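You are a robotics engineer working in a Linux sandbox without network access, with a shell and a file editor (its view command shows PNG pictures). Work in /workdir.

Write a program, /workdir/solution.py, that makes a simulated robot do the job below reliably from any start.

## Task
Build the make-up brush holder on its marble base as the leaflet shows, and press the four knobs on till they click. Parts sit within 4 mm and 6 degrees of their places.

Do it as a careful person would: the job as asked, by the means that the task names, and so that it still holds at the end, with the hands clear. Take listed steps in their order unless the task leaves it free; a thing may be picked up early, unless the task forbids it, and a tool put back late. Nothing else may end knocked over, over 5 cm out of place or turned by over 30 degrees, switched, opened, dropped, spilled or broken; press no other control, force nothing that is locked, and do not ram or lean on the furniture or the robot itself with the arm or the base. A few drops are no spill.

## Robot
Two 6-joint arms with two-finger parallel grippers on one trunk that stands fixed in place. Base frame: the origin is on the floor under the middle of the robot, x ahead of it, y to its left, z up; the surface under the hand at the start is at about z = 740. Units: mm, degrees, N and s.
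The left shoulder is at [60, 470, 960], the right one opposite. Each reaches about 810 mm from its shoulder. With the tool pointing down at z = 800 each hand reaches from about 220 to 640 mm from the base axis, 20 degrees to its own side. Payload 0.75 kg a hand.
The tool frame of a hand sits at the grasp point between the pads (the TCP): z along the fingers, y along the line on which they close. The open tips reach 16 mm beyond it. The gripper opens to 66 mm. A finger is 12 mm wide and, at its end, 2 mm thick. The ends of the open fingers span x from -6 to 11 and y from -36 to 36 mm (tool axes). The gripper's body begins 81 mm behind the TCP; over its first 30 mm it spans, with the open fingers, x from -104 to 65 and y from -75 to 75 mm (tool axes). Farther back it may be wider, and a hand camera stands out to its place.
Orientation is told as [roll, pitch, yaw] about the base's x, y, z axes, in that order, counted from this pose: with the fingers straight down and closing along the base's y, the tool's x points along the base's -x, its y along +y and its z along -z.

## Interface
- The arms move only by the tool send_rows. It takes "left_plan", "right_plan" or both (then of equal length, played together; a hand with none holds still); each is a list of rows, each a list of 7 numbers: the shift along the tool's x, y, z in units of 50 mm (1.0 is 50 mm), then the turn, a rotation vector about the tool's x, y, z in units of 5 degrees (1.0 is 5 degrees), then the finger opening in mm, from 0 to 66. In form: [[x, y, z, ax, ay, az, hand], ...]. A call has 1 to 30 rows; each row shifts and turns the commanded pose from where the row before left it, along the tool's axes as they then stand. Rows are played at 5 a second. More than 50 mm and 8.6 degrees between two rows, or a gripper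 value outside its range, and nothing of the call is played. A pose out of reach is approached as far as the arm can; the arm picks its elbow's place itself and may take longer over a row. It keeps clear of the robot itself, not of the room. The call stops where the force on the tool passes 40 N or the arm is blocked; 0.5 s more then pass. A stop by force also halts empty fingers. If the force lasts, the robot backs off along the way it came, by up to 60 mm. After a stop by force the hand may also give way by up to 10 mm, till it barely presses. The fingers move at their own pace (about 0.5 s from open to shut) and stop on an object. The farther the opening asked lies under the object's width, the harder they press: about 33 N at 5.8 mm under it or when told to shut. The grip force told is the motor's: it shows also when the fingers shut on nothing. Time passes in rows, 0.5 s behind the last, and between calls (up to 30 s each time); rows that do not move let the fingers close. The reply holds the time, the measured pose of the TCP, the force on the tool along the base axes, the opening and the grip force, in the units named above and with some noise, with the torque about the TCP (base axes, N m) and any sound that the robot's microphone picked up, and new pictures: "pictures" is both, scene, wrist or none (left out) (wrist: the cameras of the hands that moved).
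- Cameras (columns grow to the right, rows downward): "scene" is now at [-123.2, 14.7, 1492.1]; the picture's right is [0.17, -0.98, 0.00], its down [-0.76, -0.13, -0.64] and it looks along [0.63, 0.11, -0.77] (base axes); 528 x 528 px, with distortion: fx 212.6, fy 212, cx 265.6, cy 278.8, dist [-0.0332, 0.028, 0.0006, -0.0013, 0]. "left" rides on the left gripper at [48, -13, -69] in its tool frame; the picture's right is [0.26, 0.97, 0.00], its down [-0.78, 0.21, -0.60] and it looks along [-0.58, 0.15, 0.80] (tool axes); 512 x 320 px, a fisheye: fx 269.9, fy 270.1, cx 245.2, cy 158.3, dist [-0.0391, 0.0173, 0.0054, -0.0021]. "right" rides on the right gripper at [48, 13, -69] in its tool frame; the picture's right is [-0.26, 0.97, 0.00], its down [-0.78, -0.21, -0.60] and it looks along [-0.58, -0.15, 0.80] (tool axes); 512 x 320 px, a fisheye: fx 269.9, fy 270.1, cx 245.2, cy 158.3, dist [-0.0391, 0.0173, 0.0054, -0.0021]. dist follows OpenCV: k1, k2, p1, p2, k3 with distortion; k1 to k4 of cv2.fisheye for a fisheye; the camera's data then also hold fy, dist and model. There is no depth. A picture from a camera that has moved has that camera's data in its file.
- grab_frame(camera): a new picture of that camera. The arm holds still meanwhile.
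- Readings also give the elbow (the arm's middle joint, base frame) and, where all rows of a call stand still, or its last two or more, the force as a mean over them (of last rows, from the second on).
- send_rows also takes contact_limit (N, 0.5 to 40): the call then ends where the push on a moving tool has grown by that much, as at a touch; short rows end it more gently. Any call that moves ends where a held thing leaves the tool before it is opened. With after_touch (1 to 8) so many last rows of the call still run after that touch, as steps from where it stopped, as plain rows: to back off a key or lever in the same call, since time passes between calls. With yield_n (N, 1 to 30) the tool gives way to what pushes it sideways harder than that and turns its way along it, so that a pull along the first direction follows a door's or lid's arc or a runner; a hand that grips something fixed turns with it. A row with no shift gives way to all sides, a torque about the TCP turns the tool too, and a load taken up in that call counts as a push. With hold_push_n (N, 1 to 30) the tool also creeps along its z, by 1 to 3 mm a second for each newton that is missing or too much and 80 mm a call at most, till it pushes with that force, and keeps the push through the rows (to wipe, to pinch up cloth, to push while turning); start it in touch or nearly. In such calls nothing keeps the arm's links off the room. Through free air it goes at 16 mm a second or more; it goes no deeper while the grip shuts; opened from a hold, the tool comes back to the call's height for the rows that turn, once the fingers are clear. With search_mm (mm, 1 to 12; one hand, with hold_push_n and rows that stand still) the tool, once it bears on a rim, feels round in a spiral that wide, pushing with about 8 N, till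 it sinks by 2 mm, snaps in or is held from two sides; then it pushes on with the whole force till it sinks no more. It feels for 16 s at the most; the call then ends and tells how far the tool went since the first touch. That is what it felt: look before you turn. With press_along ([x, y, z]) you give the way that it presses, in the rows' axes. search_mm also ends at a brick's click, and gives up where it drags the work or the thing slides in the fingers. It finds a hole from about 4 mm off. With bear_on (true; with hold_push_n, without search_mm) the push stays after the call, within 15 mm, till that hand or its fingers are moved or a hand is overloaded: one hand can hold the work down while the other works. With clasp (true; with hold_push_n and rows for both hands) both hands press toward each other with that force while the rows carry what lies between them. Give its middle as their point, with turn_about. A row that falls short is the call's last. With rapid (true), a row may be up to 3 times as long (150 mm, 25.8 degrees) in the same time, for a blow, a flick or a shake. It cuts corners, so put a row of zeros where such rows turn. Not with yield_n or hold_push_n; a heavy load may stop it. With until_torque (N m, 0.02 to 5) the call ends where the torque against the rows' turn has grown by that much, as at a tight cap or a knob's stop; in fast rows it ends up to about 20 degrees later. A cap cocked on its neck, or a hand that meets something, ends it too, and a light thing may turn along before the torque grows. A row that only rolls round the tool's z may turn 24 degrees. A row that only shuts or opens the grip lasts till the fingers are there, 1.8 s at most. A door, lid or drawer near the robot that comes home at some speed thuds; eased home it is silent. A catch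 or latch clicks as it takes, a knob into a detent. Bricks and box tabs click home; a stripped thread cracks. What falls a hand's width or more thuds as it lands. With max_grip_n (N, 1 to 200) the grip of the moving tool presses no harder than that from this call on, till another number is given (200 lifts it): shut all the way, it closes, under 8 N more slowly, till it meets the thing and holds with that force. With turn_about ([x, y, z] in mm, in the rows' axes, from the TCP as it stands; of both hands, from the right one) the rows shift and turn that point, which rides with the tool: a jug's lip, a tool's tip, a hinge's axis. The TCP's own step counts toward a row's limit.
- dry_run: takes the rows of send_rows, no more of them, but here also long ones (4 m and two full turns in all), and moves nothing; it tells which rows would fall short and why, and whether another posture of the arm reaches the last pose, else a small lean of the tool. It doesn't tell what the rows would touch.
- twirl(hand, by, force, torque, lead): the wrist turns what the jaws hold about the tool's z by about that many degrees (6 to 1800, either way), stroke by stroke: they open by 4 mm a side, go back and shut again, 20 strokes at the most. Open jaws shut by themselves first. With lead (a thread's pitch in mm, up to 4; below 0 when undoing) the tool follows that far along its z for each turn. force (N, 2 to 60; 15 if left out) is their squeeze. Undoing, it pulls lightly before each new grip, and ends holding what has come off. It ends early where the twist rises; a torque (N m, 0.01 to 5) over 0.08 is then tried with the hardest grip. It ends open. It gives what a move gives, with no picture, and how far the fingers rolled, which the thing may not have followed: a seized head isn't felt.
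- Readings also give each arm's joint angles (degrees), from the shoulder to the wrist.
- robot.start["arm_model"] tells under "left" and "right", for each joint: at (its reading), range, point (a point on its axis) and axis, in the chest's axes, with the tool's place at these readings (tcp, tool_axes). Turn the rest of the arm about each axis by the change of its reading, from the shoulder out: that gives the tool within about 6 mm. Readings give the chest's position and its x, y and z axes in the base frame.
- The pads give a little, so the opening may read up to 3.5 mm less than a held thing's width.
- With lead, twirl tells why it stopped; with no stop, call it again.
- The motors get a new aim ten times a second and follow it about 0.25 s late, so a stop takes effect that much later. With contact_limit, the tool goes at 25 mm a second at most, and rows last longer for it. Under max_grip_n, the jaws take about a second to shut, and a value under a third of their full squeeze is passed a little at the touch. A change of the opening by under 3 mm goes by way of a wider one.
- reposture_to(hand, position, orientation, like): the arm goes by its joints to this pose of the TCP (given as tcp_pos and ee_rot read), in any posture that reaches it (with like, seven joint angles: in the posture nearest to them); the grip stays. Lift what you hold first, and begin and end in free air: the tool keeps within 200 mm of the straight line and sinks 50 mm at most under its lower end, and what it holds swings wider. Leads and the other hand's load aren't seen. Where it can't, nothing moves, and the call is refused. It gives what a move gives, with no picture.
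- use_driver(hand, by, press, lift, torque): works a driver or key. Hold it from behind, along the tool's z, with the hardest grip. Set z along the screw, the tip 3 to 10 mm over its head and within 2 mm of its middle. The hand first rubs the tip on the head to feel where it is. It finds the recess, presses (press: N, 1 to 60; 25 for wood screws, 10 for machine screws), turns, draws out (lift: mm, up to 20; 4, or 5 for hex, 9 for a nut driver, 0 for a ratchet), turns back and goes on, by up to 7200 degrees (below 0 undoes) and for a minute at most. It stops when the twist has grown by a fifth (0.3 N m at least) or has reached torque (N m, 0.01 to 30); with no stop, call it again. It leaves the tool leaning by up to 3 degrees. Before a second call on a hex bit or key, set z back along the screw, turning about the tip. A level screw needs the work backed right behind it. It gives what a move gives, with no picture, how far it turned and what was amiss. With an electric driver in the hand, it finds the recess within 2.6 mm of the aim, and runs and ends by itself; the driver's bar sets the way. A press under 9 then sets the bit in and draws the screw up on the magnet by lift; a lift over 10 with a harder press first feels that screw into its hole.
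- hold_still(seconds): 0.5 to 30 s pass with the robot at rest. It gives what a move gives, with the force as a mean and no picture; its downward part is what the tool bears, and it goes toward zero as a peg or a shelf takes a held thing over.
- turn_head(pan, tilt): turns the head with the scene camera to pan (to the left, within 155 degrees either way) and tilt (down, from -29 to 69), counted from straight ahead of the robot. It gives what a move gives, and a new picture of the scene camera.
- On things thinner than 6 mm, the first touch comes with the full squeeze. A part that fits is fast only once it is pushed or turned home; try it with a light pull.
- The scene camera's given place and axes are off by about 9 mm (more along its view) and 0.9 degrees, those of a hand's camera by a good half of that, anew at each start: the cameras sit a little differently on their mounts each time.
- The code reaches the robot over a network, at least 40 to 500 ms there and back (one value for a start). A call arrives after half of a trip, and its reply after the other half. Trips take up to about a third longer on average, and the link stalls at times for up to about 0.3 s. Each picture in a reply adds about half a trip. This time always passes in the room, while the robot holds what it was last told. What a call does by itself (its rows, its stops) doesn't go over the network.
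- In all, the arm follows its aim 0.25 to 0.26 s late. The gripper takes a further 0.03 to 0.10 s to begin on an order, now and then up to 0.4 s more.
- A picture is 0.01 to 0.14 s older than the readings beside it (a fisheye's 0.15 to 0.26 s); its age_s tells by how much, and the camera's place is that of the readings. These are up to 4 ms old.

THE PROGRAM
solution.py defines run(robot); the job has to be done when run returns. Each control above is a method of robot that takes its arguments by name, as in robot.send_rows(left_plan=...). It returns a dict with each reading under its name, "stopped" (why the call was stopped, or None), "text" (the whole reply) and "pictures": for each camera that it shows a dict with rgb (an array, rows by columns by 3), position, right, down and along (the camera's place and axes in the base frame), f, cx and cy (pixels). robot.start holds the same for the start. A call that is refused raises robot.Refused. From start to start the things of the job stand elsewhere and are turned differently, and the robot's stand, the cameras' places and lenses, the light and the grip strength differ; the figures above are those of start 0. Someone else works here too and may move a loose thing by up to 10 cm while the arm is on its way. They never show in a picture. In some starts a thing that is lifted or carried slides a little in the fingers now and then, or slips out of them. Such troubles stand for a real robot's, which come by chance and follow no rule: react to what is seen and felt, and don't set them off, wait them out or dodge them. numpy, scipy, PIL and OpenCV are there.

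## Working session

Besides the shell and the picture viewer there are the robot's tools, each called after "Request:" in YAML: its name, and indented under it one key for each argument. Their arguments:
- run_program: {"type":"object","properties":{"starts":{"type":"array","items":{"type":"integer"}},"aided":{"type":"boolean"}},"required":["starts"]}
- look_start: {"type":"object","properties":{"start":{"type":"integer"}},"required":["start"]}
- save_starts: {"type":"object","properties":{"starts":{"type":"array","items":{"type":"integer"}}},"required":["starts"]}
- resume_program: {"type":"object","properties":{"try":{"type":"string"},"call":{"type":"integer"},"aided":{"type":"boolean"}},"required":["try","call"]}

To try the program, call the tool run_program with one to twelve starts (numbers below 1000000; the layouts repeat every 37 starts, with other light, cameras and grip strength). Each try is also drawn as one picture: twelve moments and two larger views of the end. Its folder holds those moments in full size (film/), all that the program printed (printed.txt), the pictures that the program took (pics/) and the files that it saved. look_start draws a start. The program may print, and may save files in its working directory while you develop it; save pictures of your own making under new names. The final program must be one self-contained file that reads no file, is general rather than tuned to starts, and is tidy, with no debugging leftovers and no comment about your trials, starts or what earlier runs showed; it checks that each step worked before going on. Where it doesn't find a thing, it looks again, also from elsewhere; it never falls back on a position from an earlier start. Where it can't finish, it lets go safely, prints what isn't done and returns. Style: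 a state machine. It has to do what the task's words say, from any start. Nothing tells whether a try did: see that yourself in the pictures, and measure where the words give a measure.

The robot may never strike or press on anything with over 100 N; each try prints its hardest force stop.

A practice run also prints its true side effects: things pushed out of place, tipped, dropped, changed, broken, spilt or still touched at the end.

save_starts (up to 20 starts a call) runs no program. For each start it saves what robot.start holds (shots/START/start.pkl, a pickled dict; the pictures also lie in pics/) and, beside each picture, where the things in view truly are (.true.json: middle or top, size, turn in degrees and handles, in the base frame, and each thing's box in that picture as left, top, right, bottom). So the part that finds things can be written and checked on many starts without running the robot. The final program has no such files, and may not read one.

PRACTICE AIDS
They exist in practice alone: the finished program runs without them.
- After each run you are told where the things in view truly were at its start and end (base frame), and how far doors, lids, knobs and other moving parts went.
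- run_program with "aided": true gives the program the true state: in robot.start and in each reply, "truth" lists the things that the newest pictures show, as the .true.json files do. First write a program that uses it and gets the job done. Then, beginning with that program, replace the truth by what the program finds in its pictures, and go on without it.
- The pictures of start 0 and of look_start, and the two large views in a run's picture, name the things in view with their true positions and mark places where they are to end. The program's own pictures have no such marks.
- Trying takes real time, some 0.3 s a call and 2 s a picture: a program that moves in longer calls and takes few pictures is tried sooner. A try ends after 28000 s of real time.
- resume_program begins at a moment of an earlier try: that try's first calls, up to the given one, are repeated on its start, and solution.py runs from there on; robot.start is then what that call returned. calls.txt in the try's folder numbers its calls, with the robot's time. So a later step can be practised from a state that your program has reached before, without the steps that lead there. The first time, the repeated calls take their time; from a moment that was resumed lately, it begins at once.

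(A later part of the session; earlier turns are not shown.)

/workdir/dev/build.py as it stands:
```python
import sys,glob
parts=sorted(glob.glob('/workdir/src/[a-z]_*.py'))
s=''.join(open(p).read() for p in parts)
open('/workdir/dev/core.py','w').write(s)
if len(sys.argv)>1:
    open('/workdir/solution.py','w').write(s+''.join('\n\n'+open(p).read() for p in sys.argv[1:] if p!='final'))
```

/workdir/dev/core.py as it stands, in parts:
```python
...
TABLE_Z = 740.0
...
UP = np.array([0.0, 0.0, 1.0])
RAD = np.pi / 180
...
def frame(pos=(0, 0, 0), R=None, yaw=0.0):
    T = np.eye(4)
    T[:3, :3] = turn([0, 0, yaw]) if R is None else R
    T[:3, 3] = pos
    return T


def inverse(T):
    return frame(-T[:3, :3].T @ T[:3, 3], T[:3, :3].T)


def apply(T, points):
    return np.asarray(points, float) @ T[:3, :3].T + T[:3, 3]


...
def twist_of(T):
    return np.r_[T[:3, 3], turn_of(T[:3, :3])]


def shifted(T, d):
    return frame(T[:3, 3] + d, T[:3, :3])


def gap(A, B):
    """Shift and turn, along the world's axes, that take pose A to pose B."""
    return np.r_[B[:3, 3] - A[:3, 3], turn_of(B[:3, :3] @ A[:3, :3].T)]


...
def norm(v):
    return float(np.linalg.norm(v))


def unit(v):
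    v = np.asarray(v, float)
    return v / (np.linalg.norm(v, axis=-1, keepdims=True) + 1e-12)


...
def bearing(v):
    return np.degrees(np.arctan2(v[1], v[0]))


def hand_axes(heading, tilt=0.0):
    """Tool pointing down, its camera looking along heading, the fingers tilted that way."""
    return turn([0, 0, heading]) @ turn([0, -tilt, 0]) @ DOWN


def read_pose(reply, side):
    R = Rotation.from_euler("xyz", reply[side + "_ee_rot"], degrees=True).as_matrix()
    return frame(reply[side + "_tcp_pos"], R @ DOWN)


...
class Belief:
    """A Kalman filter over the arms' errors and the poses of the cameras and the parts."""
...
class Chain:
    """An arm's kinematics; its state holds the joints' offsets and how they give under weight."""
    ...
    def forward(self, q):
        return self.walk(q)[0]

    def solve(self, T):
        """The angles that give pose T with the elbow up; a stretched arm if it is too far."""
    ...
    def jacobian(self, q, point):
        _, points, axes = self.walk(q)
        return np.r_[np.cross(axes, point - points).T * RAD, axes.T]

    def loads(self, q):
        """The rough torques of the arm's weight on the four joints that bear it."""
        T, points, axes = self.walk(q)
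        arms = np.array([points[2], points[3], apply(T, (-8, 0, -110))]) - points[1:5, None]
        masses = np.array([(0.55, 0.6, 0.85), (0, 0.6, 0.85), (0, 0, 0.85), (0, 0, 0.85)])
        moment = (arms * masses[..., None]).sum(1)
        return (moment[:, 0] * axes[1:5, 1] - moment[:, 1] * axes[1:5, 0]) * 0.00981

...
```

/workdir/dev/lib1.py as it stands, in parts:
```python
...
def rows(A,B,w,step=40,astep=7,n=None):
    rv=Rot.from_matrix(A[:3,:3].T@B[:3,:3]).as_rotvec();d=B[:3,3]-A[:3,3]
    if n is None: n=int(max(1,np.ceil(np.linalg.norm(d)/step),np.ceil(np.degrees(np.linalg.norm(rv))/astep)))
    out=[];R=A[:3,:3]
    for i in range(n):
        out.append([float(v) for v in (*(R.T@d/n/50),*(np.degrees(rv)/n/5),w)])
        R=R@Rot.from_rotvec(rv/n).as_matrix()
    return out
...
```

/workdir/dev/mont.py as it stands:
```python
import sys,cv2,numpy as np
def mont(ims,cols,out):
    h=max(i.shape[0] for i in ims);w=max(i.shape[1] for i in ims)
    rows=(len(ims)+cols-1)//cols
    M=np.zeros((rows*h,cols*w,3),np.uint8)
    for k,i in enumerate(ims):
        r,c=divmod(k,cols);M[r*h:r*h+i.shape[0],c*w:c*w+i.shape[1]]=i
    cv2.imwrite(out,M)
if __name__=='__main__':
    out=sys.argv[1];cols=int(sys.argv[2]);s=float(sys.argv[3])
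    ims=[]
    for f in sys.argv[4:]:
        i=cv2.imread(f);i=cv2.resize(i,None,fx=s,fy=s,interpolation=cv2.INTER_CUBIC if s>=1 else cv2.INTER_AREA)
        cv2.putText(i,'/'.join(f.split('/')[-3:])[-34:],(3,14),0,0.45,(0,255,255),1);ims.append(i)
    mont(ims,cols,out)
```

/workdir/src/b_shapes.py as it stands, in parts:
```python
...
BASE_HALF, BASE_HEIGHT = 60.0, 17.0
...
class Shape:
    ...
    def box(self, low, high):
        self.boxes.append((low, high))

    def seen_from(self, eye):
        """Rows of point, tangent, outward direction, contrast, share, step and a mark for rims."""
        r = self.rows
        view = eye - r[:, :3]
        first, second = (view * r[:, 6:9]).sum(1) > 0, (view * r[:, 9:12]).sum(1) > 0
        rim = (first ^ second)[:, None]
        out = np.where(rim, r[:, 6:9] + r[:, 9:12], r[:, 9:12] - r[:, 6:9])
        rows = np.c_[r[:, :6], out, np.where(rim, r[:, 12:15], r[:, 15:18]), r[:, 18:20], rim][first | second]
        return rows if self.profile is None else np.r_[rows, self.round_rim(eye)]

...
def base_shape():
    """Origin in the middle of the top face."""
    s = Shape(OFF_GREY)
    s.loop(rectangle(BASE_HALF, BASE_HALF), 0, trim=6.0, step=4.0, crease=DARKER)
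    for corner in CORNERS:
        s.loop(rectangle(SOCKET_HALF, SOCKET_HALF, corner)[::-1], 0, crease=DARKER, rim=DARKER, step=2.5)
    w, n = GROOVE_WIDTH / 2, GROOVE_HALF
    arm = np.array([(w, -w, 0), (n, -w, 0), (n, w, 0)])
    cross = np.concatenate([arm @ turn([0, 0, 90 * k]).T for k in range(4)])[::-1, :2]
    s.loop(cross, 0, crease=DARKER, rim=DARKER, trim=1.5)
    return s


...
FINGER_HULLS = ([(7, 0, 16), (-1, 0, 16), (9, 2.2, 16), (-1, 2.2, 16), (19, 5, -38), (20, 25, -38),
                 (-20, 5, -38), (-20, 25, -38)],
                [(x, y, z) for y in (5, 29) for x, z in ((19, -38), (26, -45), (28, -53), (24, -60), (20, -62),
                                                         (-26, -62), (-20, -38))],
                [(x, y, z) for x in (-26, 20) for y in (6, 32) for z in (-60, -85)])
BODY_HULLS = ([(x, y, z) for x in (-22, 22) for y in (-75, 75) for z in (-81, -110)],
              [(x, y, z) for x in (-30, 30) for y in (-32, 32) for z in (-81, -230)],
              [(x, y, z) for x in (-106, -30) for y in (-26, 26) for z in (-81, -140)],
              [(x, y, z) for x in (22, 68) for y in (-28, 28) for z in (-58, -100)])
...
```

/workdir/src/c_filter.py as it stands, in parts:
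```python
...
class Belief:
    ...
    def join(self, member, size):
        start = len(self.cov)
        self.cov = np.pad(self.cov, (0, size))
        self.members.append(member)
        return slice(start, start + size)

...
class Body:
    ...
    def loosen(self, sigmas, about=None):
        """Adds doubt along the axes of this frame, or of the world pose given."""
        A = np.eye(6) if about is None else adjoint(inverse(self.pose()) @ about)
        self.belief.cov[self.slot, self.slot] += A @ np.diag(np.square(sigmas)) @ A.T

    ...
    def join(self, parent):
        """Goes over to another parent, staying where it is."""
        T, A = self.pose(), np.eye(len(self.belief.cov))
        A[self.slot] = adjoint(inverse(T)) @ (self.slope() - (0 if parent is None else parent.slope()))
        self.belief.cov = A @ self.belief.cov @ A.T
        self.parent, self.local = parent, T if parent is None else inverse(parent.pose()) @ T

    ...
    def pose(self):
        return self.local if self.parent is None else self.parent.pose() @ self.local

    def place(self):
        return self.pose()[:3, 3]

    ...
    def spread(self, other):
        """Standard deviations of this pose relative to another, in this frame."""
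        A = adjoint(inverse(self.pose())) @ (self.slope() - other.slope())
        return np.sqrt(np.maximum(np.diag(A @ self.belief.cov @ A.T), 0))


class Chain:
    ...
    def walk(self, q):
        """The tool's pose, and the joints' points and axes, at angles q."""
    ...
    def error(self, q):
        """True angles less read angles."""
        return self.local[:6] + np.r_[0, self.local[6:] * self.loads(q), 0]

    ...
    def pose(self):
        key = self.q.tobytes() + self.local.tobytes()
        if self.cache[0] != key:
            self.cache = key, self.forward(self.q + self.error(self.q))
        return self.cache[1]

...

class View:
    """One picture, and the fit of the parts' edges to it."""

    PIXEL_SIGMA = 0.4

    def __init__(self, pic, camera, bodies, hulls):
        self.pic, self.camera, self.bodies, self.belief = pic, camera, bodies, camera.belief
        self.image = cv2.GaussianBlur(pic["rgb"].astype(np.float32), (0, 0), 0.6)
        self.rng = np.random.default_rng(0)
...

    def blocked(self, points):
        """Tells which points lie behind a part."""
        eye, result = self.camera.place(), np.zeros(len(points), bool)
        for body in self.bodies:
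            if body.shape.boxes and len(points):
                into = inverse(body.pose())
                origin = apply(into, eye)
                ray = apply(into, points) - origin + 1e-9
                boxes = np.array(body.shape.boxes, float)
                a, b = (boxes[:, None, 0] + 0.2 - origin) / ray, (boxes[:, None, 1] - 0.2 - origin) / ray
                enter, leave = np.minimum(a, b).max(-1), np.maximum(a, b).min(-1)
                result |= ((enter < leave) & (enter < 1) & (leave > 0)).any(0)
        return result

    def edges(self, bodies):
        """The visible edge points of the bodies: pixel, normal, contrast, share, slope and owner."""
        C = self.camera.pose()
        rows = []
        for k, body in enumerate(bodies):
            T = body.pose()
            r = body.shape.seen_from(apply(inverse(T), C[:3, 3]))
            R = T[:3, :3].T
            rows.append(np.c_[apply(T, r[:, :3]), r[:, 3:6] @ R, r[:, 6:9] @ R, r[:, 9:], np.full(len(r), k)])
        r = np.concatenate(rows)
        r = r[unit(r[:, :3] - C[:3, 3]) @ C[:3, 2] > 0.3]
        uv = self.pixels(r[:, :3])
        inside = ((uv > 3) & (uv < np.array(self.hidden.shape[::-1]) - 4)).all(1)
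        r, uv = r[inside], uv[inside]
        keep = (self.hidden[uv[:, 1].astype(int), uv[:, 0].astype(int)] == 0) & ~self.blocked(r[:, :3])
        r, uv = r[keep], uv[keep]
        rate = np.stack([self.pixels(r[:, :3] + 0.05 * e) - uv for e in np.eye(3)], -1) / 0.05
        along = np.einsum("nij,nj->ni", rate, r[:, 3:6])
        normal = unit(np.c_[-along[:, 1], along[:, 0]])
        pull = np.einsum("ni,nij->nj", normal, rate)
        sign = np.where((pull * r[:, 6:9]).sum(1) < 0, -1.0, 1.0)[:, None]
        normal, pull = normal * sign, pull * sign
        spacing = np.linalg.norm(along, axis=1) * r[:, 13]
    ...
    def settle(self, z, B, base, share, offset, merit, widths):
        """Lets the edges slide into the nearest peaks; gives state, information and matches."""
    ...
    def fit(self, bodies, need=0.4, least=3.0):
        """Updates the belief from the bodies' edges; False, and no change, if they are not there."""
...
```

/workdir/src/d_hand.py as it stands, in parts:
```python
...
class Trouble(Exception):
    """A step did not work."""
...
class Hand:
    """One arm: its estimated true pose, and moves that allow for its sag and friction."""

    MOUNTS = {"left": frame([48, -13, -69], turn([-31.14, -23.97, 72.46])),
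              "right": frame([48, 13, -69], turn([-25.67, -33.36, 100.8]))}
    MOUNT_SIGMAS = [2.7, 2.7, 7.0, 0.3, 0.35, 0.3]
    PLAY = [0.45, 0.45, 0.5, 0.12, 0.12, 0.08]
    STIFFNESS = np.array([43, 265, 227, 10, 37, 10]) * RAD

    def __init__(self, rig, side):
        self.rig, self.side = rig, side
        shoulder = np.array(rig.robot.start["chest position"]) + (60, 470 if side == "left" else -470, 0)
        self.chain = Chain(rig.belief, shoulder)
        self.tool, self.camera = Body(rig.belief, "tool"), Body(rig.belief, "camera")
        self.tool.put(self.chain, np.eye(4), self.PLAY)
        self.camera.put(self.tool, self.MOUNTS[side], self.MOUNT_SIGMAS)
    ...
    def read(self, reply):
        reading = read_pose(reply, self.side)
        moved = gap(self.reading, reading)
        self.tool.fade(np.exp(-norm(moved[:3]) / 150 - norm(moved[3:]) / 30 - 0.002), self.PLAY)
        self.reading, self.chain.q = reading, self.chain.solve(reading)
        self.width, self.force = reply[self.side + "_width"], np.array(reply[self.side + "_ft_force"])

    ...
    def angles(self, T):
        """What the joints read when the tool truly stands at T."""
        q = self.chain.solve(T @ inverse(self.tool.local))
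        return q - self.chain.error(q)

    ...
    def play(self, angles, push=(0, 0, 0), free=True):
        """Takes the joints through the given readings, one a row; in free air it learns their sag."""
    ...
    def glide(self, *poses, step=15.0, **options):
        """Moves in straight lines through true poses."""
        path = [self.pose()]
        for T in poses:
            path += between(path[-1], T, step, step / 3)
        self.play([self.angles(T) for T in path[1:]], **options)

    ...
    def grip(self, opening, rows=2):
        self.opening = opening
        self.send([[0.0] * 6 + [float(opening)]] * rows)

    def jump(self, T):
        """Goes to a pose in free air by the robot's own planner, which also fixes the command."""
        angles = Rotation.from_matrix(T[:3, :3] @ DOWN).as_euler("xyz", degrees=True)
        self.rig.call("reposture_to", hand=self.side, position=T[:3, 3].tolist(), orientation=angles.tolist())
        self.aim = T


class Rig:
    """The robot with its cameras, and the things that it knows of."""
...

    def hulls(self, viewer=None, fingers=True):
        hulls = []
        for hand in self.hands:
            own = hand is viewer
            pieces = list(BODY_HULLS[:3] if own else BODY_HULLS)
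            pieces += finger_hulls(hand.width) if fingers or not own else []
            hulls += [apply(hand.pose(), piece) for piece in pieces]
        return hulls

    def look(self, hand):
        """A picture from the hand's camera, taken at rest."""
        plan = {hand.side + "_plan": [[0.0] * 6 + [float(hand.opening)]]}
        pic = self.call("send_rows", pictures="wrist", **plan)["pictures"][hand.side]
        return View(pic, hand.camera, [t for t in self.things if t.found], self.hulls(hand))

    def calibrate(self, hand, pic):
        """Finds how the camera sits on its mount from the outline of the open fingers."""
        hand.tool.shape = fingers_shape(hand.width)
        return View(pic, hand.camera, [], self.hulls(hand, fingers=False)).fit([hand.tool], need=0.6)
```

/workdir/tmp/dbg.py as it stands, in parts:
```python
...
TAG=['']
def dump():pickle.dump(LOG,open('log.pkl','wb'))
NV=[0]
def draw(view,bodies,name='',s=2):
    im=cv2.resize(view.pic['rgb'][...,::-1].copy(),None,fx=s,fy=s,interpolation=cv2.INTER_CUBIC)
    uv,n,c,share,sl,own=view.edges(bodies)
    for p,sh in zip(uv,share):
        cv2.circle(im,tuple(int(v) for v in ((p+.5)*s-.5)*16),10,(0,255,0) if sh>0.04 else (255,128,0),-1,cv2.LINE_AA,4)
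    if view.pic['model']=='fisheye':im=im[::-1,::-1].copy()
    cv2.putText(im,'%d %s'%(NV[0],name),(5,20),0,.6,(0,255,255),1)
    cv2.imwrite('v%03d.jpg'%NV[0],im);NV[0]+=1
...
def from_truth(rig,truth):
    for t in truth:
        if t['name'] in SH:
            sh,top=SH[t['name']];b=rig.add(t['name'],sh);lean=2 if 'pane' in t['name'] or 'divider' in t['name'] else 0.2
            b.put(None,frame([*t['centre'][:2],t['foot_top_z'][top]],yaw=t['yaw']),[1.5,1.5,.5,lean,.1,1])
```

Request:
run_program:
  starts: [4]
  aided: true

```text
start 4: the program crashed; ended at 53 s after 40 calls; force stops 1, the hardest at 40 N; side effects: none; picture: runs/009_start4/film.png
truly, at the start (base frame, mm): marble base middle [401.0, 61.0, 748.0], turned 67.0 degrees; pink pane middle [306.0, 412.0, 795.0], turned 6.0 degrees; pink pane middle [310.0, 372.0, 795.0], turned 6.0 degrees; pink pane middle [314.0, 332.0, 795.0], turned 6.0 degrees; pink pane middle [318.0, 292.0, 795.0], turned 6.0 degrees; white divider middle [322.0, 253.0, 793.0], turned 6.0 degrees; teal divider middle [326.0, 213.0, 793.0], turned 6.0 degrees; grooved post middle [430.0, -88.0, 808.0], turned -91.0 degrees; grooved post middle [429.0, -144.0, 808.0], turned -91.0 degrees; grooved post middle [428.0, -200.0, 808.0], turned -91.0 degrees; grooved post middle [427.0, -256.0, 808.0], turned -91.0 degrees; top frame middle [330.0, -115.0, 764.0], turned -91.0 degrees; pearl knob middle [292.0, -223.0, 758.0], turned 46.0 degrees; pearl knob middle [520.0, -169.0, 749.0], turned -92.0 degrees; pearl knob middle [588.0, -194.0, 749.0], turned 72.0 degrees; post board middle [357.0, -170.0, 751.0], turned -91.0 degrees
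truly, at the end (base frame, mm): marble base middle [402.0, 61.0, 748.0], turned 67.0 degrees; pink pane middle [306.0, 412.0, 795.0], turned 6.0 degrees; pink pane middle [310.0, 372.0, 795.0], turned 6.0 degrees; pink pane middle [314.0, 332.0, 795.0], turned 6.0 degrees; pink pane middle [318.0, 292.0, 795.0], turned 6.0 degrees; white divider middle [322.0, 253.0, 793.0], turned 6.0 degrees; teal divider middle [326.0, 213.0, 793.0], turned 6.0 degrees; grooved post middle [430.0, -88.0, 808.0], turned -91.0 degrees; grooved post middle [429.0, -144.0, 808.0], turned -91.0 degrees; grooved post middle [428.0, -200.0, 808.0], turned -91.0 degrees; grooved post middle [427.0, -256.0, 808.0], turned -91.0 degrees; top frame middle [330.0, -115.0, 764.0], turned -91.0 degrees; pearl knob middle [292.0, -223.0, 758.0], turned 46.0 degrees; pearl knob middle [520.0, -169.0, 749.0], turned -92.0 degrees; pearl knob middle [510.0, 60.0, 749.0], turned -124.0 degrees; pearl knob middle [588.0, -194.0, 749.0], turned 72.0 degrees
True
True
True (np.float64(0.8816148823407755), np.float64(66.72))
dn 1 [-1.  -0.4 -0.3] [-0.4 -0.   8.6]
dn 1 [-1.  -0.4 -0.4] [-0.1  0.1 12.7]
dn 1 [-0.9 -0.3 -0.4] [-5.8 -0.1 17.1]
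side 1 [-0.9 -0.3 -0.4] [-7.4 -0.7 17.2]
side 1 [-0.9 -0.2 -0.4] [-14.8  -1.3  17.1]
side -1 [-0.9 -0.2 -0.5] [-12.   -0.9  18.6]
side -1 [-0.7 -0.2 -0.4] [-13.6   0.5  18.6]
side -1 [-0.7 -0.2 -0.4] [-14.4   0.6  18.8]
side -1 [-0.6 -0.3 -0.4] [-14.4   1.7  19.1]
side 1 [-0.6 -0.3 -0.4] [-14.3   0.8  17.5]
side 1 [-0.6 -0.3 -0.5] [-14.1   0.2  18.4]
rad 1 [-0.5 -0.2 -0.5] [-21.1  -0.   20.1]
rad 1 [ 3.4 -0.  -0.4] [-19.4   0.1  19.8]
rad -1 [ 3.4 -0.  -0.4] [-2.5  0.3 18.7]
rad -1 [ 3.1 -0.1 -0.3] [ 4.2 -0.3 15.5]
rad -1 [ 2.8 -0.  -0.1] [ 9.2  0.1 12.9]
rad -1 [ 2.6 -0.1 -0. ] [14.1 -0.2 10.2]
rad 1 [ 2.5 -0.1 -0. ] [-0.7 -0.5  9.3]
rad 1 [ 2.8 -0.  -0.2] [-7.5 -0.2 12.3]
dn 1 [ 2.8 -0.1 -0.2] [-8.9 -0.3 15.7]
dn 1 [ 2.9 -0.  -0.3] [-12.9   0.1  19.9]
dn 1 [ 1.4 -0.4  5.8] [-22.6  -0.   21.9]
Traceback (most recent call last):
  File "solution.py", line 886, in run
    L.send(L.rows_to(shifted(L.aim,3*s*d))+[[0,0,0,0,0,0,0]]*3);g=gap(G,L.pose());F=np.array(LOG[-1]['reply']['left_mean force']);print(name,s,np.r_[g[:3]@rad,g[:3]@side,g[2]].round(1),np.r_[F@rad,F@side,F[2]].round(1))
    ~~~~~~^^^^^^^^^^^^^^^^^^^^^^^^^^^^^^^^^^^^^^^^^^^^^^^^^^^^^
  File "solution.py", line 761, in send
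    raise Trouble(f"the {self.side} arm was stopped: {reply['stopped']}")
<run_path>.Trouble: the left arm was stopped: stopped in row 3 (left hand): the force on the tool passed its limit at 40 N (the readings are from after the stop); the commanded pose is now the measured one
```

```bash
cd /workdir && ls runs/009_start4/film && python - <<'E'
import cv2,glob
f=sorted(glob.glob('runs/009_start4/film/*.png'))
print(cv2.imread(f[-1]).shape)
E
tail -n 12 runs/009_start4/calls.txt | cut -c1-250
```

```text
00_0s.png
01_5s.png
02_10s.png
03_16s.png
04_21s.png
05_26s.png
06_26s.png
07_32s.png
08_37s.png
09_45s.png
10_50s.png
11_53s.png
(400, 640, 3)
29 38.5 s send_rows
30 39.9 s send_rows
31 42.0 s send_rows
32 45.4 s send_rows
33 46.1 s send_rows
34 46.9 s send_rows
35 47.7 s send_rows
36 48.5 s send_rows
37 49.3 s send_rows
38 50.5 s send_rows
39 51.9 s send_rows
40 52.9 s send_rows
```

View /workdir/runs/009_start4/film.png

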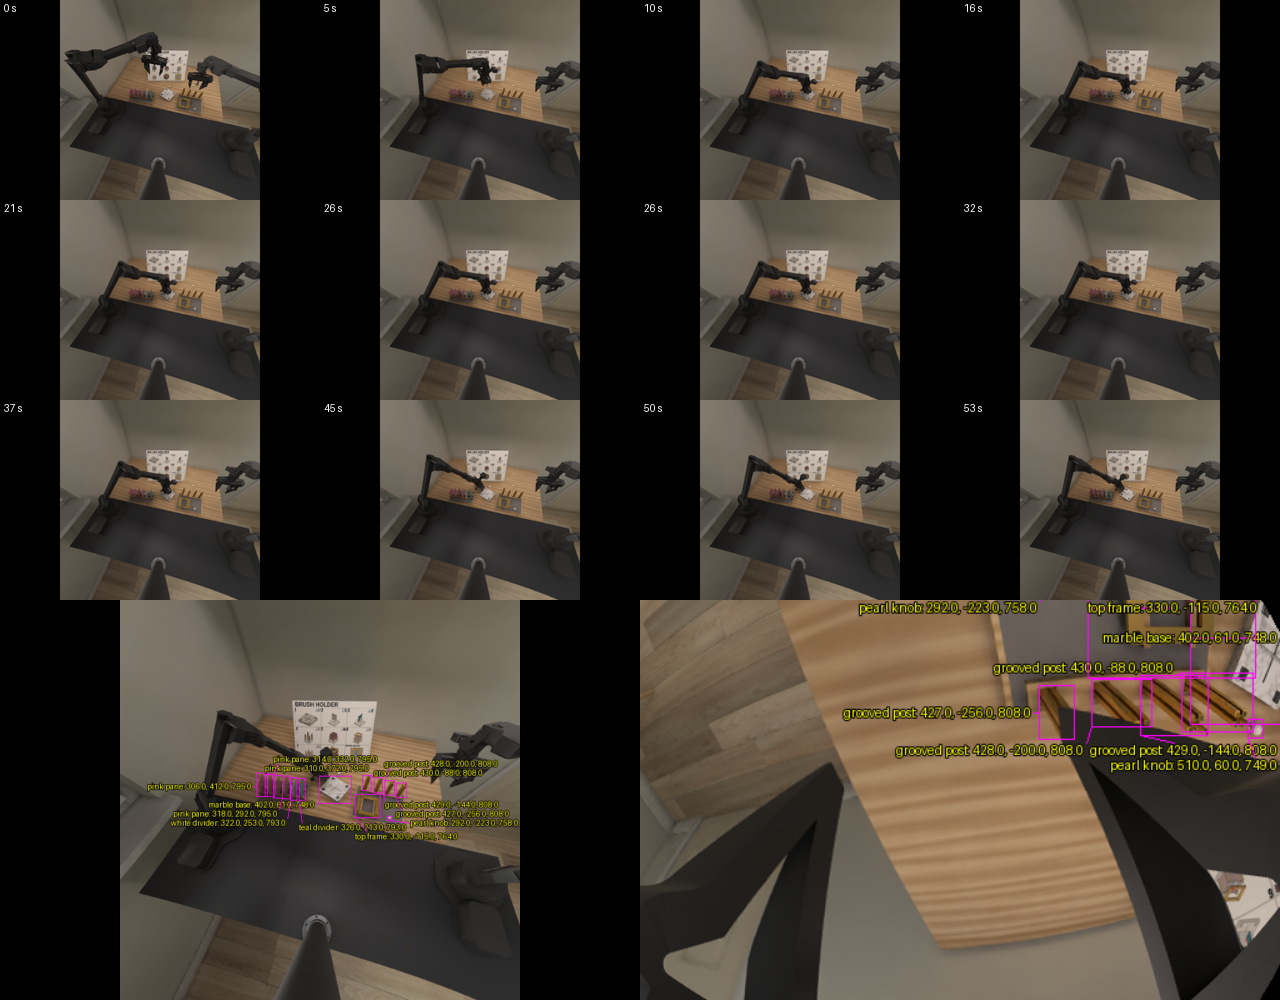

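```bash
cd /workdir && cat > tmp/t8.py <<'E'
import sys;sys.path[:0]=['dev']
from tw import *
from scipy.optimize import least_squares
LOG=pickle.load(open('runs/009_start4/log.pkl','rb'))
ch=Chain(Belief(),np.array([60,470,960.]))
D=[]
for l in LOG:
    if l['tag']=='x' or not l['tag'] or 'left_mean force' not in l['reply'] or l['reply']['stopped']:continue
    r=l['reply'];q=ch.solve(read_pose(r,'left'));qa=ch.solve(l['aim']['left']);T=ch.forward(q)
    J=ch.jacobian(q,apply(T,[3,0,16]))[:3]/RAD/1000;L=ch.loads(q)
    lag=q-qa-np.array([0,.15*L[0],.1*L[1],0,0,0]);tau=J.T@np.array(r['left_mean force']);D.append(np.r_[lag,tau])
    print(l['tag'],lag,tau)
E
python tmp/t8.py
```

```text
dn390 [-0.01 -1.13 -0.34  0.01  0.44 -0.1 ] [-0.01 -4.24 -2.   -0.02  0.11 -0.  ]
dn390 [-0.01 -1.51 -0.24  0.01  0.63 -0.1 ] [ 0.07 -6.34 -3.14  0.    0.04  0.  ]
dn390 [-0.   -1.83 -0.29  0.01  0.99 -0.1 ] [-0.06 -7.4  -2.09 -0.04  1.29 -0.  ]
side390 [-0.3  -1.83 -0.29 -0.1   0.99 -0.24] [-0.36 -7.15 -1.53 -0.15  1.63 -0.  ]
side390 [-0.6  -1.82 -0.31 -0.22  1.   -0.17] [-0.7  -5.57  1.31 -0.26  3.23 -0.01]
side390 [-0.26 -1.8  -0.32 -0.22  1.    0.17] [-0.49 -6.92 -0.16 -0.19  2.61 -0.  ]
side390 [ 0.09 -1.79 -0.37 -0.23  1.04  0.42] [ 0.21 -6.6   0.44  0.07  2.96 -0.  ]
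side390 [ 0.39 -1.79 -0.36 -0.11  1.03  0.46] [ 0.27 -6.51  0.72  0.09  3.14  0.  ]
side390 [ 0.72 -1.78 -0.37 -0.12  1.04  0.59] [ 0.81 -6.69  0.6   0.29  3.12  0.  ]
side390 [ 0.38 -1.78 -0.38 -0.11  1.04  0.25] [ 0.4  -5.9   0.99  0.14  3.11  0.  ]
side390 [ 0.04 -1.77 -0.38 -0.11  1.03 -0.1 ] [ 0.06 -6.39  0.7   0.01  3.08 -0.  ]
rad390 [ 0.04 -2.02  0.12 -0.09  1.17 -0.11] [-0.05 -5.85  2.88 -0.02  4.61 -0.  ]
rad390 [ 0.06 -1.95 -0.06 -0.1   1.17 -0.08] [ 0.02 -6.09  2.24  0.01  4.24 -0.  ]
rad390 [ 0.06 -1.55 -0.86 -0.1   1.37 -0.08] [ 0.15 -8.98 -3.81  0.02  0.57  0.  ]
rad390 [ 0.06 -1.45 -1.07 -0.12  0.89 -0.06] [-0.16 -8.7  -5.53 -0.1  -0.92 -0.  ]
rad390 [ 0.04 -1.49 -1.01 -0.03  0.08 -0.13] [ 0.08 -8.38 -6.77 -0.01 -2.03  0.  ]
rad390 [ 0.04 -1.31 -1.38 -0.04 -0.23 -0.11] [-0.08 -8.01 -7.96 -0.08 -3.09 -0.  ]
rad390 [ 0.04 -1.83 -0.33 -0.05 -0.76 -0.11] [-0.23 -4.58 -2.12 -0.1   0.11 -0.  ]
rad390 [ 0.08 -1.93 -0.11 -0.15 -0.28 -0.02] [-0.11 -4.72 -0.32 -0.05  1.58 -0.  ]
dn390 [ 0.07 -2.25 -0.16 -0.15  0.08 -0.03] [-0.15 -6.15 -0.65 -0.07  1.88 -0.  ]
dn390 [ 0.08 -2.45 -0.42 -0.14  0.75 -0.04] [ 0.01 -7.45 -0.21 -0.01  2.74 -0.  ]
dn480 [ 0.08 -1.72  0.49  0.72  0.71 -0.62] [-0.01 -6.97  2.61 -0.    1.3  -0.  ]
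```

```bash
cd /workdir && cat > src/e_plan.py <<'E'


# ---------------------------------------------------------------- finding room for the arms

def cloud_of(hulls, spacing):
    """Points spread over the edges and diagonals of convex pieces."""
    points = [np.linspace(a, b, int(norm(b - a) / spacing) + 2)
              for hull in map(np.array, hulls) for k, a in enumerate(hull) for b in hull[:k]]
    points = np.concatenate(points)
    return points[np.unique(np.round(points / (0.7 * spacing)), axis=0, return_index=True)[1]]


def corners_of(low, high):
    return np.array([(x, y, z) for x in (low[0], high[0]) for y in (low[1], high[1]) for z in (low[2], high[2])])


BODY_CLOUD = cloud_of(BODY_HULLS, 22.0)
FINGER_CLOUD = np.r_[cloud_of(FINGER_HULLS[:1], 7.0), cloud_of(FINGER_HULLS[1:], 16.0)]


def hand_cloud(width):
    finger = FINGER_CLOUD + (0, width / 2, 0)
    return np.r_[finger, finger * (1, -1, 1), BODY_CLOUD]


def clearance(points, things, enough=40.0):
    """The least distance from the points to the things."""
    least, low, high = enough, points.min(0) - enough, points.max(0) + enough
    for thing in things:
        T, boxes = thing.pose(), np.array(thing.shape.boxes, float)
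        span = apply(T, corners_of(boxes[:, 0].min(0), boxes[:, 1].max(0)))
        near = points[((points > span.min(0) - least) & (points < span.max(0) + least)).all(1)]
        if len(near):
            P = apply(inverse(T), near)
            outside = np.maximum(boxes[:, None, 0] - P, P - boxes[:, None, 1])
            depth = np.minimum(outside.max(-1), 0)
            least = min(least, (np.linalg.norm(np.maximum(outside, 0), axis=-1) + depth).min())
    return least


def arm_spheres(hand, T):
    """Centres and radii of balls that hold the forearm and the hand."""
    _, joints, _ = hand.chain.walk(hand.chain.solve(T))
    on_hand = np.array([(0, 0, -160, 42), (0, 0, -110, 45), (0, -50, -95, 36), (0, 50, -95, 36), (-72, 0, -108, 48),
                        (45, 0, -78, 38), (0, -30, -50, 38), (0, 30, -50, 38), (0, -22, -5, 26), (0, 22, -5, 26)])
    forearm = np.c_[np.linspace(joints[2], joints[3], 7), np.full(7, 50.0)]
    return np.r_[forearm, np.c_[apply(T, on_hand[:, :3]), on_hand[:, 3]]]


def arm_gap(first, second):
    apart = np.linalg.norm(first[:, None, :3] - second[None, :, :3], axis=-1)
    return (apart - first[:, None, 3] - second[None, :, 3]).min()


def ease(hand, T):
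    """How many degrees the arm has to spare at this pose; below 0 it is out of reach."""
    q = hand.angles(T)
    return min((q - hand.chain.LOWEST).min(), (hand.chain.HIGHEST - q).min())


def room(hand, T, width, things, load=None):
    """The clearance that the hand, and its load, have at this pose."""
    points = hand_cloud(width)
    if load is not None:
        points = np.r_[points, apply(load.local, load.shape.cloud())]
    points = apply(T, points)
    return min(clearance(points, things), points[:, 2].min() - TABLE_Z + 4)


def travel(hand, goal):
    """Takes the hand through free air to a true pose, over or round what is in the way."""
    rig, chain = hand.rig, hand.chain
    other, things = rig.other(hand), rig.obstacles(hand.load)
    spheres = arm_spheres(other, other.pose())
    start, end = chain.q, hand.angles(goal)
    distance = gap(hand.pose(), goal)
    count = int(max(2, norm(distance[:3]) / 22, abs(end - start).max() / 6))

    def margin(q):
        T = chain.forward(q + chain.error(q))
        return min(room(hand, T, hand.width, things, hand.load), arm_gap(arm_spheres(hand, T), spheres))

    ends = margin(start), margin(end)
    for rise, pull in ((0, 0), (40, 0), (40, 50), (90, 0), (90, 50), (90, 110), (150, 60), (150, 130), (220, 160)):
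        steps = count + int(norm([rise, pull]) / 14)
        path = []
        for t in np.linspace(0, 1, steps + 1)[1:]:
            T = chain.forward(start + (3 - 2 * t) * t * t * (end - start))
            inward = unit((chain.shoulder - T[:3, 3]) * (1, 1, 0))
            q = chain.solve(shifted(T, min(1, 4 * t, 4 - 4 * t) * (rise * UP + pull * inward)))
            wanted = min(22.0, ends[0] - 1 + 60 * t, ends[1] - 1 + 60 * (1 - t))
            if q[2] < min(chain.LOWEST[2], start[2], end[2]) - 1 or q[4] < 8 or margin(q) < wanted:
                break
            path.append(q)
        else:
            hand.play(path)
            return
    raise Trouble(f"no free way for the {hand.side} arm")


def sight_pose(hand, target, heading, tilt, distance, off_axis=42.0):
    """The tool's pose from which its camera sees the target between the open fingers."""
    R, eye = hand_axes(heading, tilt), hand.camera.local[:3, 3]
    line = unit(np.array([-np.sin(off_axis * RAD), -eye[1] / 110, np.cos(off_axis * RAD)]))
    return frame(target - R @ (eye + distance * line), R)


def find_lookout(hand, points, distance, pitch, avoid=(), merit=None):
    """A pose from which the hand's camera sees the points well, clear of the other arm's poses."""
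    rig, target = hand.rig, np.mean(points, 0)
    other, things = rig.other(hand), rig.obstacles(hand.load)
    taken = [arm_spheres(other, T) for T in (other.pose(), *avoid)]
    outward, options = bearing(target - hand.chain.shoulder), []
    for swing in range(-105, 106, 15):
        for steeper in (-10, 0, 10, 20):
            for farther in (0, 30, 70, 120, 200):
                view = 90 - pitch - steeper
                off_axis = min(42.0, view + 5)
                T = sight_pose(hand, target, outward + swing, view - off_axis, distance + farther, off_axis)
                eye = (T @ hand.camera.local)[:3, 3]
                score = -abs(steeper) / 20 - farther / 50 - abs(swing) / 200 + (merit(eye) if merit else 0)
                options.append((score, T, eye))
    best = -np.inf, None
    for score, T, eye in sorted(options, key=lambda option: -option[0]):
        if score > best[0] and ease(hand, T) > 3:
            score -= 4 * blocked(eye, points, things).mean()
            if score > best[0] and min(arm_gap(arm_spheres(hand, T), spheres) for spheres in taken) > 25:
                if room(hand, T, hand.width, things, hand.load) > 25:
                    best = score, T
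    if best[1] is None:
        raise Trouble(f"no place from which the {hand.side} hand can look")
    return best[1]
E
python - <<'E'
s=open('/workdir/src/c_filter.py').read()
a=s.index('    def blocked(self, points):');b=s.index('    def edges(self')
s=s[:a]+s[b:]
s=s.replace('class View:','''def blocked(eye, points, bodies):
    """Tells which points lie behind a part."""
    result = np.zeros(len(points), bool)
    for body in bodies if len(points) else ():
        into = inverse(body.pose())
        origin = apply(into, eye)
        ray = apply(into, points) - origin + 1e-9
        boxes = np.array(body.shape.boxes, float)
        a, b = (boxes[:, None, 0] + 0.2 - origin) / ray, (boxes[:, None, 1] - 0.2 - origin) / ray
        enter, leave = np.minimum(a, b).max(-1), np.maximum(a, b).min(-1)
        result |= ((enter < leave) & (enter < 1) & (leave > 0)).any(0)
    return result


class View:''')
s=s.replace('~self.blocked(r[:, :3])','~blocked(C[:3, 3], r[:, :3], self.bodies)')
open('/workdir/src/c_filter.py','w').write(s)
s=open('/workdir/src/b_shapes.py').read()
s=s.replace('''    def seen_from(self''','''    def cloud(self):
        """A few points that span the part."""
        return self.rows[::1 + len(self.rows) // 90, :3]

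    def seen_from(self''')
s=s.replace('''trim=1.5)
    return s''','''trim=1.5)
    s.box((-BASE_HALF + 1, -BASE_HALF + 1, -BASE_HEIGHT), (BASE_HALF - 1, BASE_HALF - 1, 0))
    return s''')
open('/workdir/src/b_shapes.py','w').write(s)
s=open('/workdir/src/d_hand.py').read()
s=s.replace('''    def hulls(self''','''    def obstacles(self, *but):
        return [thing for thing in self.things if thing.found and thing not in but]

    def hulls(self''')
s=s.replace('[t for t in self.things if t.found]','self.obstacles()')
s=s.replace('[43, 265','[50, 265')
open('/workdir/src/d_hand.py','w').write(s)
E
cat > tmp/e3.py <<'E'
def see(rig,hand,*groups,name=''):
    v=rig.look(hand);o=[]
    for g in groups:
        ok=v.fit(g,need=0.25);o.append('%s %s %.1f '%(g[0].name,ok,getattr(v,'surprise',-1))+' '.join('%.2f/%d'%v.support[b] for b in g))
    draw(v,sum(groups,[]),name);print('  see',NV[0]-1,hand.side,*o)
    return v
def run(robot):
  try:
    rig=Rig(robot);L,R=rig.hands;from_truth(rig,robot.start['truth']);base=rig.things[0]
    N=lambda n:[t for t in rig.things if t.name==n]
    for h in rig.hands:rig.calibrate(h,robot.start['pictures'][h.side])
    R.jump(frame([330,-280,1000],hand_axes(0)));L.jump(frame([330,280,1000],hand_axes(0)))
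    c=np.array([base.place()+UP])
    for h in (R,L):
        travel(h,find_lookout(h,c,220,45));see(rig,h,[base])
        travel(h,frame([330,280*(1 if h is L else -1),1000],hand_axes(0)))
    for part,hand,pt,tilt,hd in ((N('white divider')[0],L,[20,0,78],0,0),(N('grooved post')[1],R,[0,0,82],35,90),(N('pearl knob')[0],R,[0,0,19],30,None),(N('top frame')[0],R,[0,44.5,11],25,0)):
        obs=rig.other(hand);TAG[0]=part.name
        travel(hand,find_lookout(hand,np.array([apply(part.pose(),pt)]),170,55));see(rig,hand,[b for b in rig.things if norm(b.place()-part.place())<150])
        want=bearing(part.place()-hand.chain.shoulder)
        if part.name=='top frame':opts=[frame(yaw=k*90)@frame(pt,hand_axes(0,tilt)) for k in range(4)]
        else:opts=[frame(pt,hand_axes(a,tilt)) for a in range(0,360,180 if hand is L else 90 if hd else 15)]
        g=max(opts,key=lambda g:min(15,ease(hand,part.pose()@g))+room(hand,part.pose()@g,30,rig.obstacles(part))-abs(hand.angles(part.pose()@g)[5])/20)
        G=lambda up=0:shifted(part.pose()@g,up*UP)
        hand.opening=22 if hand is L else 36
        travel(hand,G(60));see(rig,hand,[part]);hand.glide(G(25));hand.settle(G(25));hand.glide(G(),step=6);hand.settle(G());print('miss',gap(G(),hand.pose()))
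        hand.grip(0,6);print(part.name,'width',hand.width,LOG[-1]['reply'][hand.side+'_gripper_force'],gap(G(),hand.pose()))
        home=hand.pose();part.join(hand.tool);hand.load=part;part.loosen([.7,.7,.7,2,2,2],about=hand.pose());before=part.local
        hand.glide(shifted(home,20*UP),step=4);hand.glide(shifted(home,110*UP))
        S=part.local;show=frame([340,60,890],yaw=0);
        hd2=bearing(show[:3,3]-hand.chain.shoulder);T=frame(show[:3,3],hand_axes(hd2,tilt));T=shifted(T,show[:3,3]-(T@S)[:3,3]);travel(hand,T)
        see(rig,hand,[part],name='own');print('   in hand',twist_of(inverse(before)@part.local),part.spread(hand.tool))
        mid=apply(part.pose(),[0,0,45 if pt[2]>50 else 5])
        for dist,pitch,sw in ((170,10,50),(170,5,-10),(150,-10,30)):
            P=sight_pose(obs,mid,bearing(mid-obs.chain.shoulder)+sw*(1 if obs is L else -1),90-pitch-55,dist,55)
            print(ease(obs,P),arm_gap(arm_spheres(obs,P),arm_spheres(hand,hand.pose())),room(obs,P,66,rig.obstacles()))
            if ease(obs,P)>-3 and room(obs,P,66,rig.obstacles())>10 and arm_gap(arm_spheres(obs,P),arm_spheres(hand,hand.pose()))>0:
                travel(obs,P);see(rig,obs,[part],name='obs');print('   in hand',twist_of(inverse(before)@part.local),part.spread(hand.tool))
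        travel(obs,frame([330,280*(1 if obs is L else -1),1000],hand_axes(0)))
        travel(hand,shifted(home,110*UP));hand.glide(shifted(home,22*UP));hand.settle(shifted(home,22*UP));hand.glide(home,step=4,free=False);print('back',gap(home,hand.pose()))
        hand.grip(24 if hand is L else 36,4);part.join(None);hand.load=None;part.loosen([2,2,2,3,3,3]);hand.glide(shifted(home,100*UP),free=False);hand.grip(66)
        travel(hand,frame([330,280*(1 if hand is L else -1),1000],hand_axes(0)))
  finally:dump()
E
python dev/build.py tmp/dbg.py tmp/e3.py; python -c "import solution"
```

```text
(no output)
```

Request:
run_program:
  starts: [19]
  aided: true

```text
start 19: the program crashed; ended at 143 s after 90 calls; force stops 1, the hardest at 43 N; side effects: none; picture: runs/010_start19/film.png
truly, at the start (base frame, mm): marble base middle [320.0, 65.0, 748.0], turned 10.0 degrees; pink pane middle [455.0, 403.0, 795.0], turned -7.0 degrees; pink pane middle [451.0, 363.0, 795.0], turned -7.0 degrees; pink pane middle [446.0, 323.0, 795.0], turned -7.0 degrees; pink pane middle [441.0, 283.0, 795.0], turned -7.0 degrees; white divider middle [437.0, 244.0, 793.0], turned -7.0 degrees; teal divider middle [432.0, 204.0, 793.0], turned -7.0 degrees; grooved post middle [422.0, -75.0, 808.0], turned -75.0 degrees; grooved post middle [437.0, -130.0, 808.0], turned -75.0 degrees; grooved post middle [451.0, -184.0, 808.0], turned -75.0 degrees; grooved post middle [465.0, -238.0, 808.0], turned -75.0 degrees; top frame middle [333.0, -129.0, 764.0], turned -75.0 degrees; pearl knob middle [440.0, 39.0, 749.0], turned -118.0 degrees; pearl knob middle [317.0, -270.0, 758.0], turned -5.0 degrees; pearl knob middle [395.0, -46.0, 758.0], turned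 177.0 degrees; pearl knob middle [517.0, -300.0, 749.0], turned 126.0 degrees
truly, at the end (base frame, mm): marble base middle [320.0, 65.0, 748.0], turned 10.0 degrees; pink pane middle [455.0, 403.0, 795.0], turned -7.0 degrees; pink pane middle [451.0, 363.0, 795.0], turned -7.0 degrees; pink pane middle [446.0, 323.0, 795.0], turned -7.0 degrees; pink pane middle [441.0, 283.0, 795.0], turned -7.0 degrees; white divider middle [436.0, 245.0, 793.0], turned -7.0 degrees; teal divider middle [432.0, 204.0, 793.0], turned -7.0 degrees; grooved post middle [422.0, -75.0, 808.0], turned -75.0 degrees; grooved post middle [436.0, -129.0, 808.0], turned -75.0 degrees; grooved post middle [451.0, -183.0, 808.0], turned -75.0 degrees; grooved post middle [466.0, -238.0, 808.0], turned -75.0 degrees; top frame middle [333.0, -131.0, 764.0], turned -76.0 degrees; pearl knob middle [440.0, 38.0, 749.0], turned -118.0 degrees; pearl knob middle [317.0, -270.0, 758.0], turned -5.0 degrees; pearl knob middle [395.0, -46.0, 758.0], turned 177.0 degrees; post board middle [374.0, -175.0, 751.0], turned -75.0 degrees
True 0.5 0.63/10
   in hand [-0.36  0.6   0.12  0.12  0.4  -0.08] [1.12 0.26 0.97 0.23 0.87 0.49]
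31.26857960484388 -26.828787273244146 40.0
20.665324534636518 -45.3474318829373 40.0
22.711242254484773 -21.43598981351385 40.0
back [-0.87 -0.14  0.37 -0.14  0.2   0.  ]
  see 5 right grooved post True 4.7 0.49/30 0.44/19 0.53/17 0.61/26 0.72/21 0.00/0
  see 6 right grooved post True 1.9 0.79/10
miss [ 0.47 -0.38  0.87 -0.01  0.06 -0.46]
grooved post width 15.2 31.2 [ 0.73  0.03 -0.1  -0.02 -0.17 -0.04]
  see 7 right grooved post True 1.9 0.63/14
   in hand [ 0.36  1.4   1.63  1.08  0.02 -0.26] [0.23 0.91 0.18 0.54 0.14 0.66]
43.32340050421989 -54.08385851908741 40.0
12.936322350278118 11.634597353359894 40.0
  see 8 left grooved post True 2.7 0.73/15
   in hand [ 0.17  0.17  1.61  0.34  0.14 -0.31] [0.21 0.7  0.17 0.37 0.13 0.55]
20.550298674982024 -12.737505336111155 40.0
back [ 1.14  1.08 -0.01 -0.03 -0.37 -0.17]
  see 9 right marble base True 5.0 0.88/27 0.28/12 0.65/9 0.77/8
  see 10 right pearl knob True 1.6 0.81/6
miss [0.05 0.01 1.43 0.01 0.12 0.03]
pearl knob width 16.4 31.1 [ 0.41 -0.45  1.86 -0.09 -0.13 -0.03]
  see 11 right pearl knob True 1.4 0.46/5
   in hand [-0.05  0.89  1.    1.    0.16 -0.02] [0.53 0.3  0.34 1.44 1.65 2.24]
39.63302666777958 -48.896349874855765 40.0
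5.2843714156397965 -1.5217485050855544 40.0
18.797243402920323 -20.388108367664984 40.0
back [ 0.16 -0.96 -0.47 -0.29  0.21 -0.37]
  see 12 right grooved post True 3.6 0.56/19 0.81/14 0.00/0 0.55/41 0.00/0 0.49/9
  see 13 right top frame True 2.4 0.47/33
miss [ 2.3   4.73  7.97  0.79 -0.64  0.84]
Traceback (most recent call last):
  File "solution.py", line 1035, in run
    hand.grip(0,6);print(part.name,'width',hand.width,LOG[-1]['reply'][hand.side+'_gripper_force'],gap(G(),hand.pose()))
    ~~~~~~~~~^^^^^
  File "solution.py", line 796, in grip
    self.send([[0.0] * 6 + [float(opening)]] * rows)
    ~~~~~~~~~^^^^^^^^^^^^^^^^^^^^^^^^^^^^^^^^^^^^^^^
  File "solution.py", line 766, in send
    raise Trouble(f"the {self.side} arm was stopped: {reply['stopped']}")
<run_path>.Trouble: the right arm was stopped: stopped in row 1 (right hand): the force on the tool passed its limit at 43 N (the readings are from after the stop); the commanded pose is now the measured one
```

```bash
cd /workdir && head -9 runs/010_start19/printed.txt; cd runs/010_start19 && python ../../dev/mont.py ../../tmp/a.png 3 0.65 v002.jpg v003.jpg v004.jpg v006.jpg v007.jpg v008.jpg v010.jpg v011.jpg v013.jpg; ls pics | tr '\n' ' '
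```

```text
  see 0 right marble base True 2.5 0.93/66
  see 1 left marble base True 1.7 0.91/66
  see 2 left pink pane True 3.1 0.58/10 0.46/9 0.45/20 0.60/21 0.60/20
  see 3 left white divider True 1.1 0.63/15
miss [-0.31  0.58 -1.43  0.19  0.14 -0.02]
white divider width 2.0 31.0 [-0.    0.27 -1.63  0.08 -0.06 -0.02]
  see 4 left white divider True 0.5 0.63/10
   in hand [-0.36  0.6   0.12  0.12  0.4  -0.08] [1.12 0.26 0.97 0.23 0.87 0.49]
31.26857960484388 -26.828787273244146 40.0
000_left.json 000_left.png 000_right.json 000_right.png 000_scene.json 000_scene.png 005_right.json 005_right.png 009_left.json 009_left.png 013_left.json 013_left.png 015_left.json 015_left.png 025_left.json 025_left.png 040_right.json 040_right.png 043_right.json 043_right.png 052_right.json 052_right.png 054_left.json 054_left.png 070_right.json 070_right.png 072_right.json 072_right.png 085_right.json 085_right.png 099_right.json 099_right.png 101_right.json 101_right.png 
```

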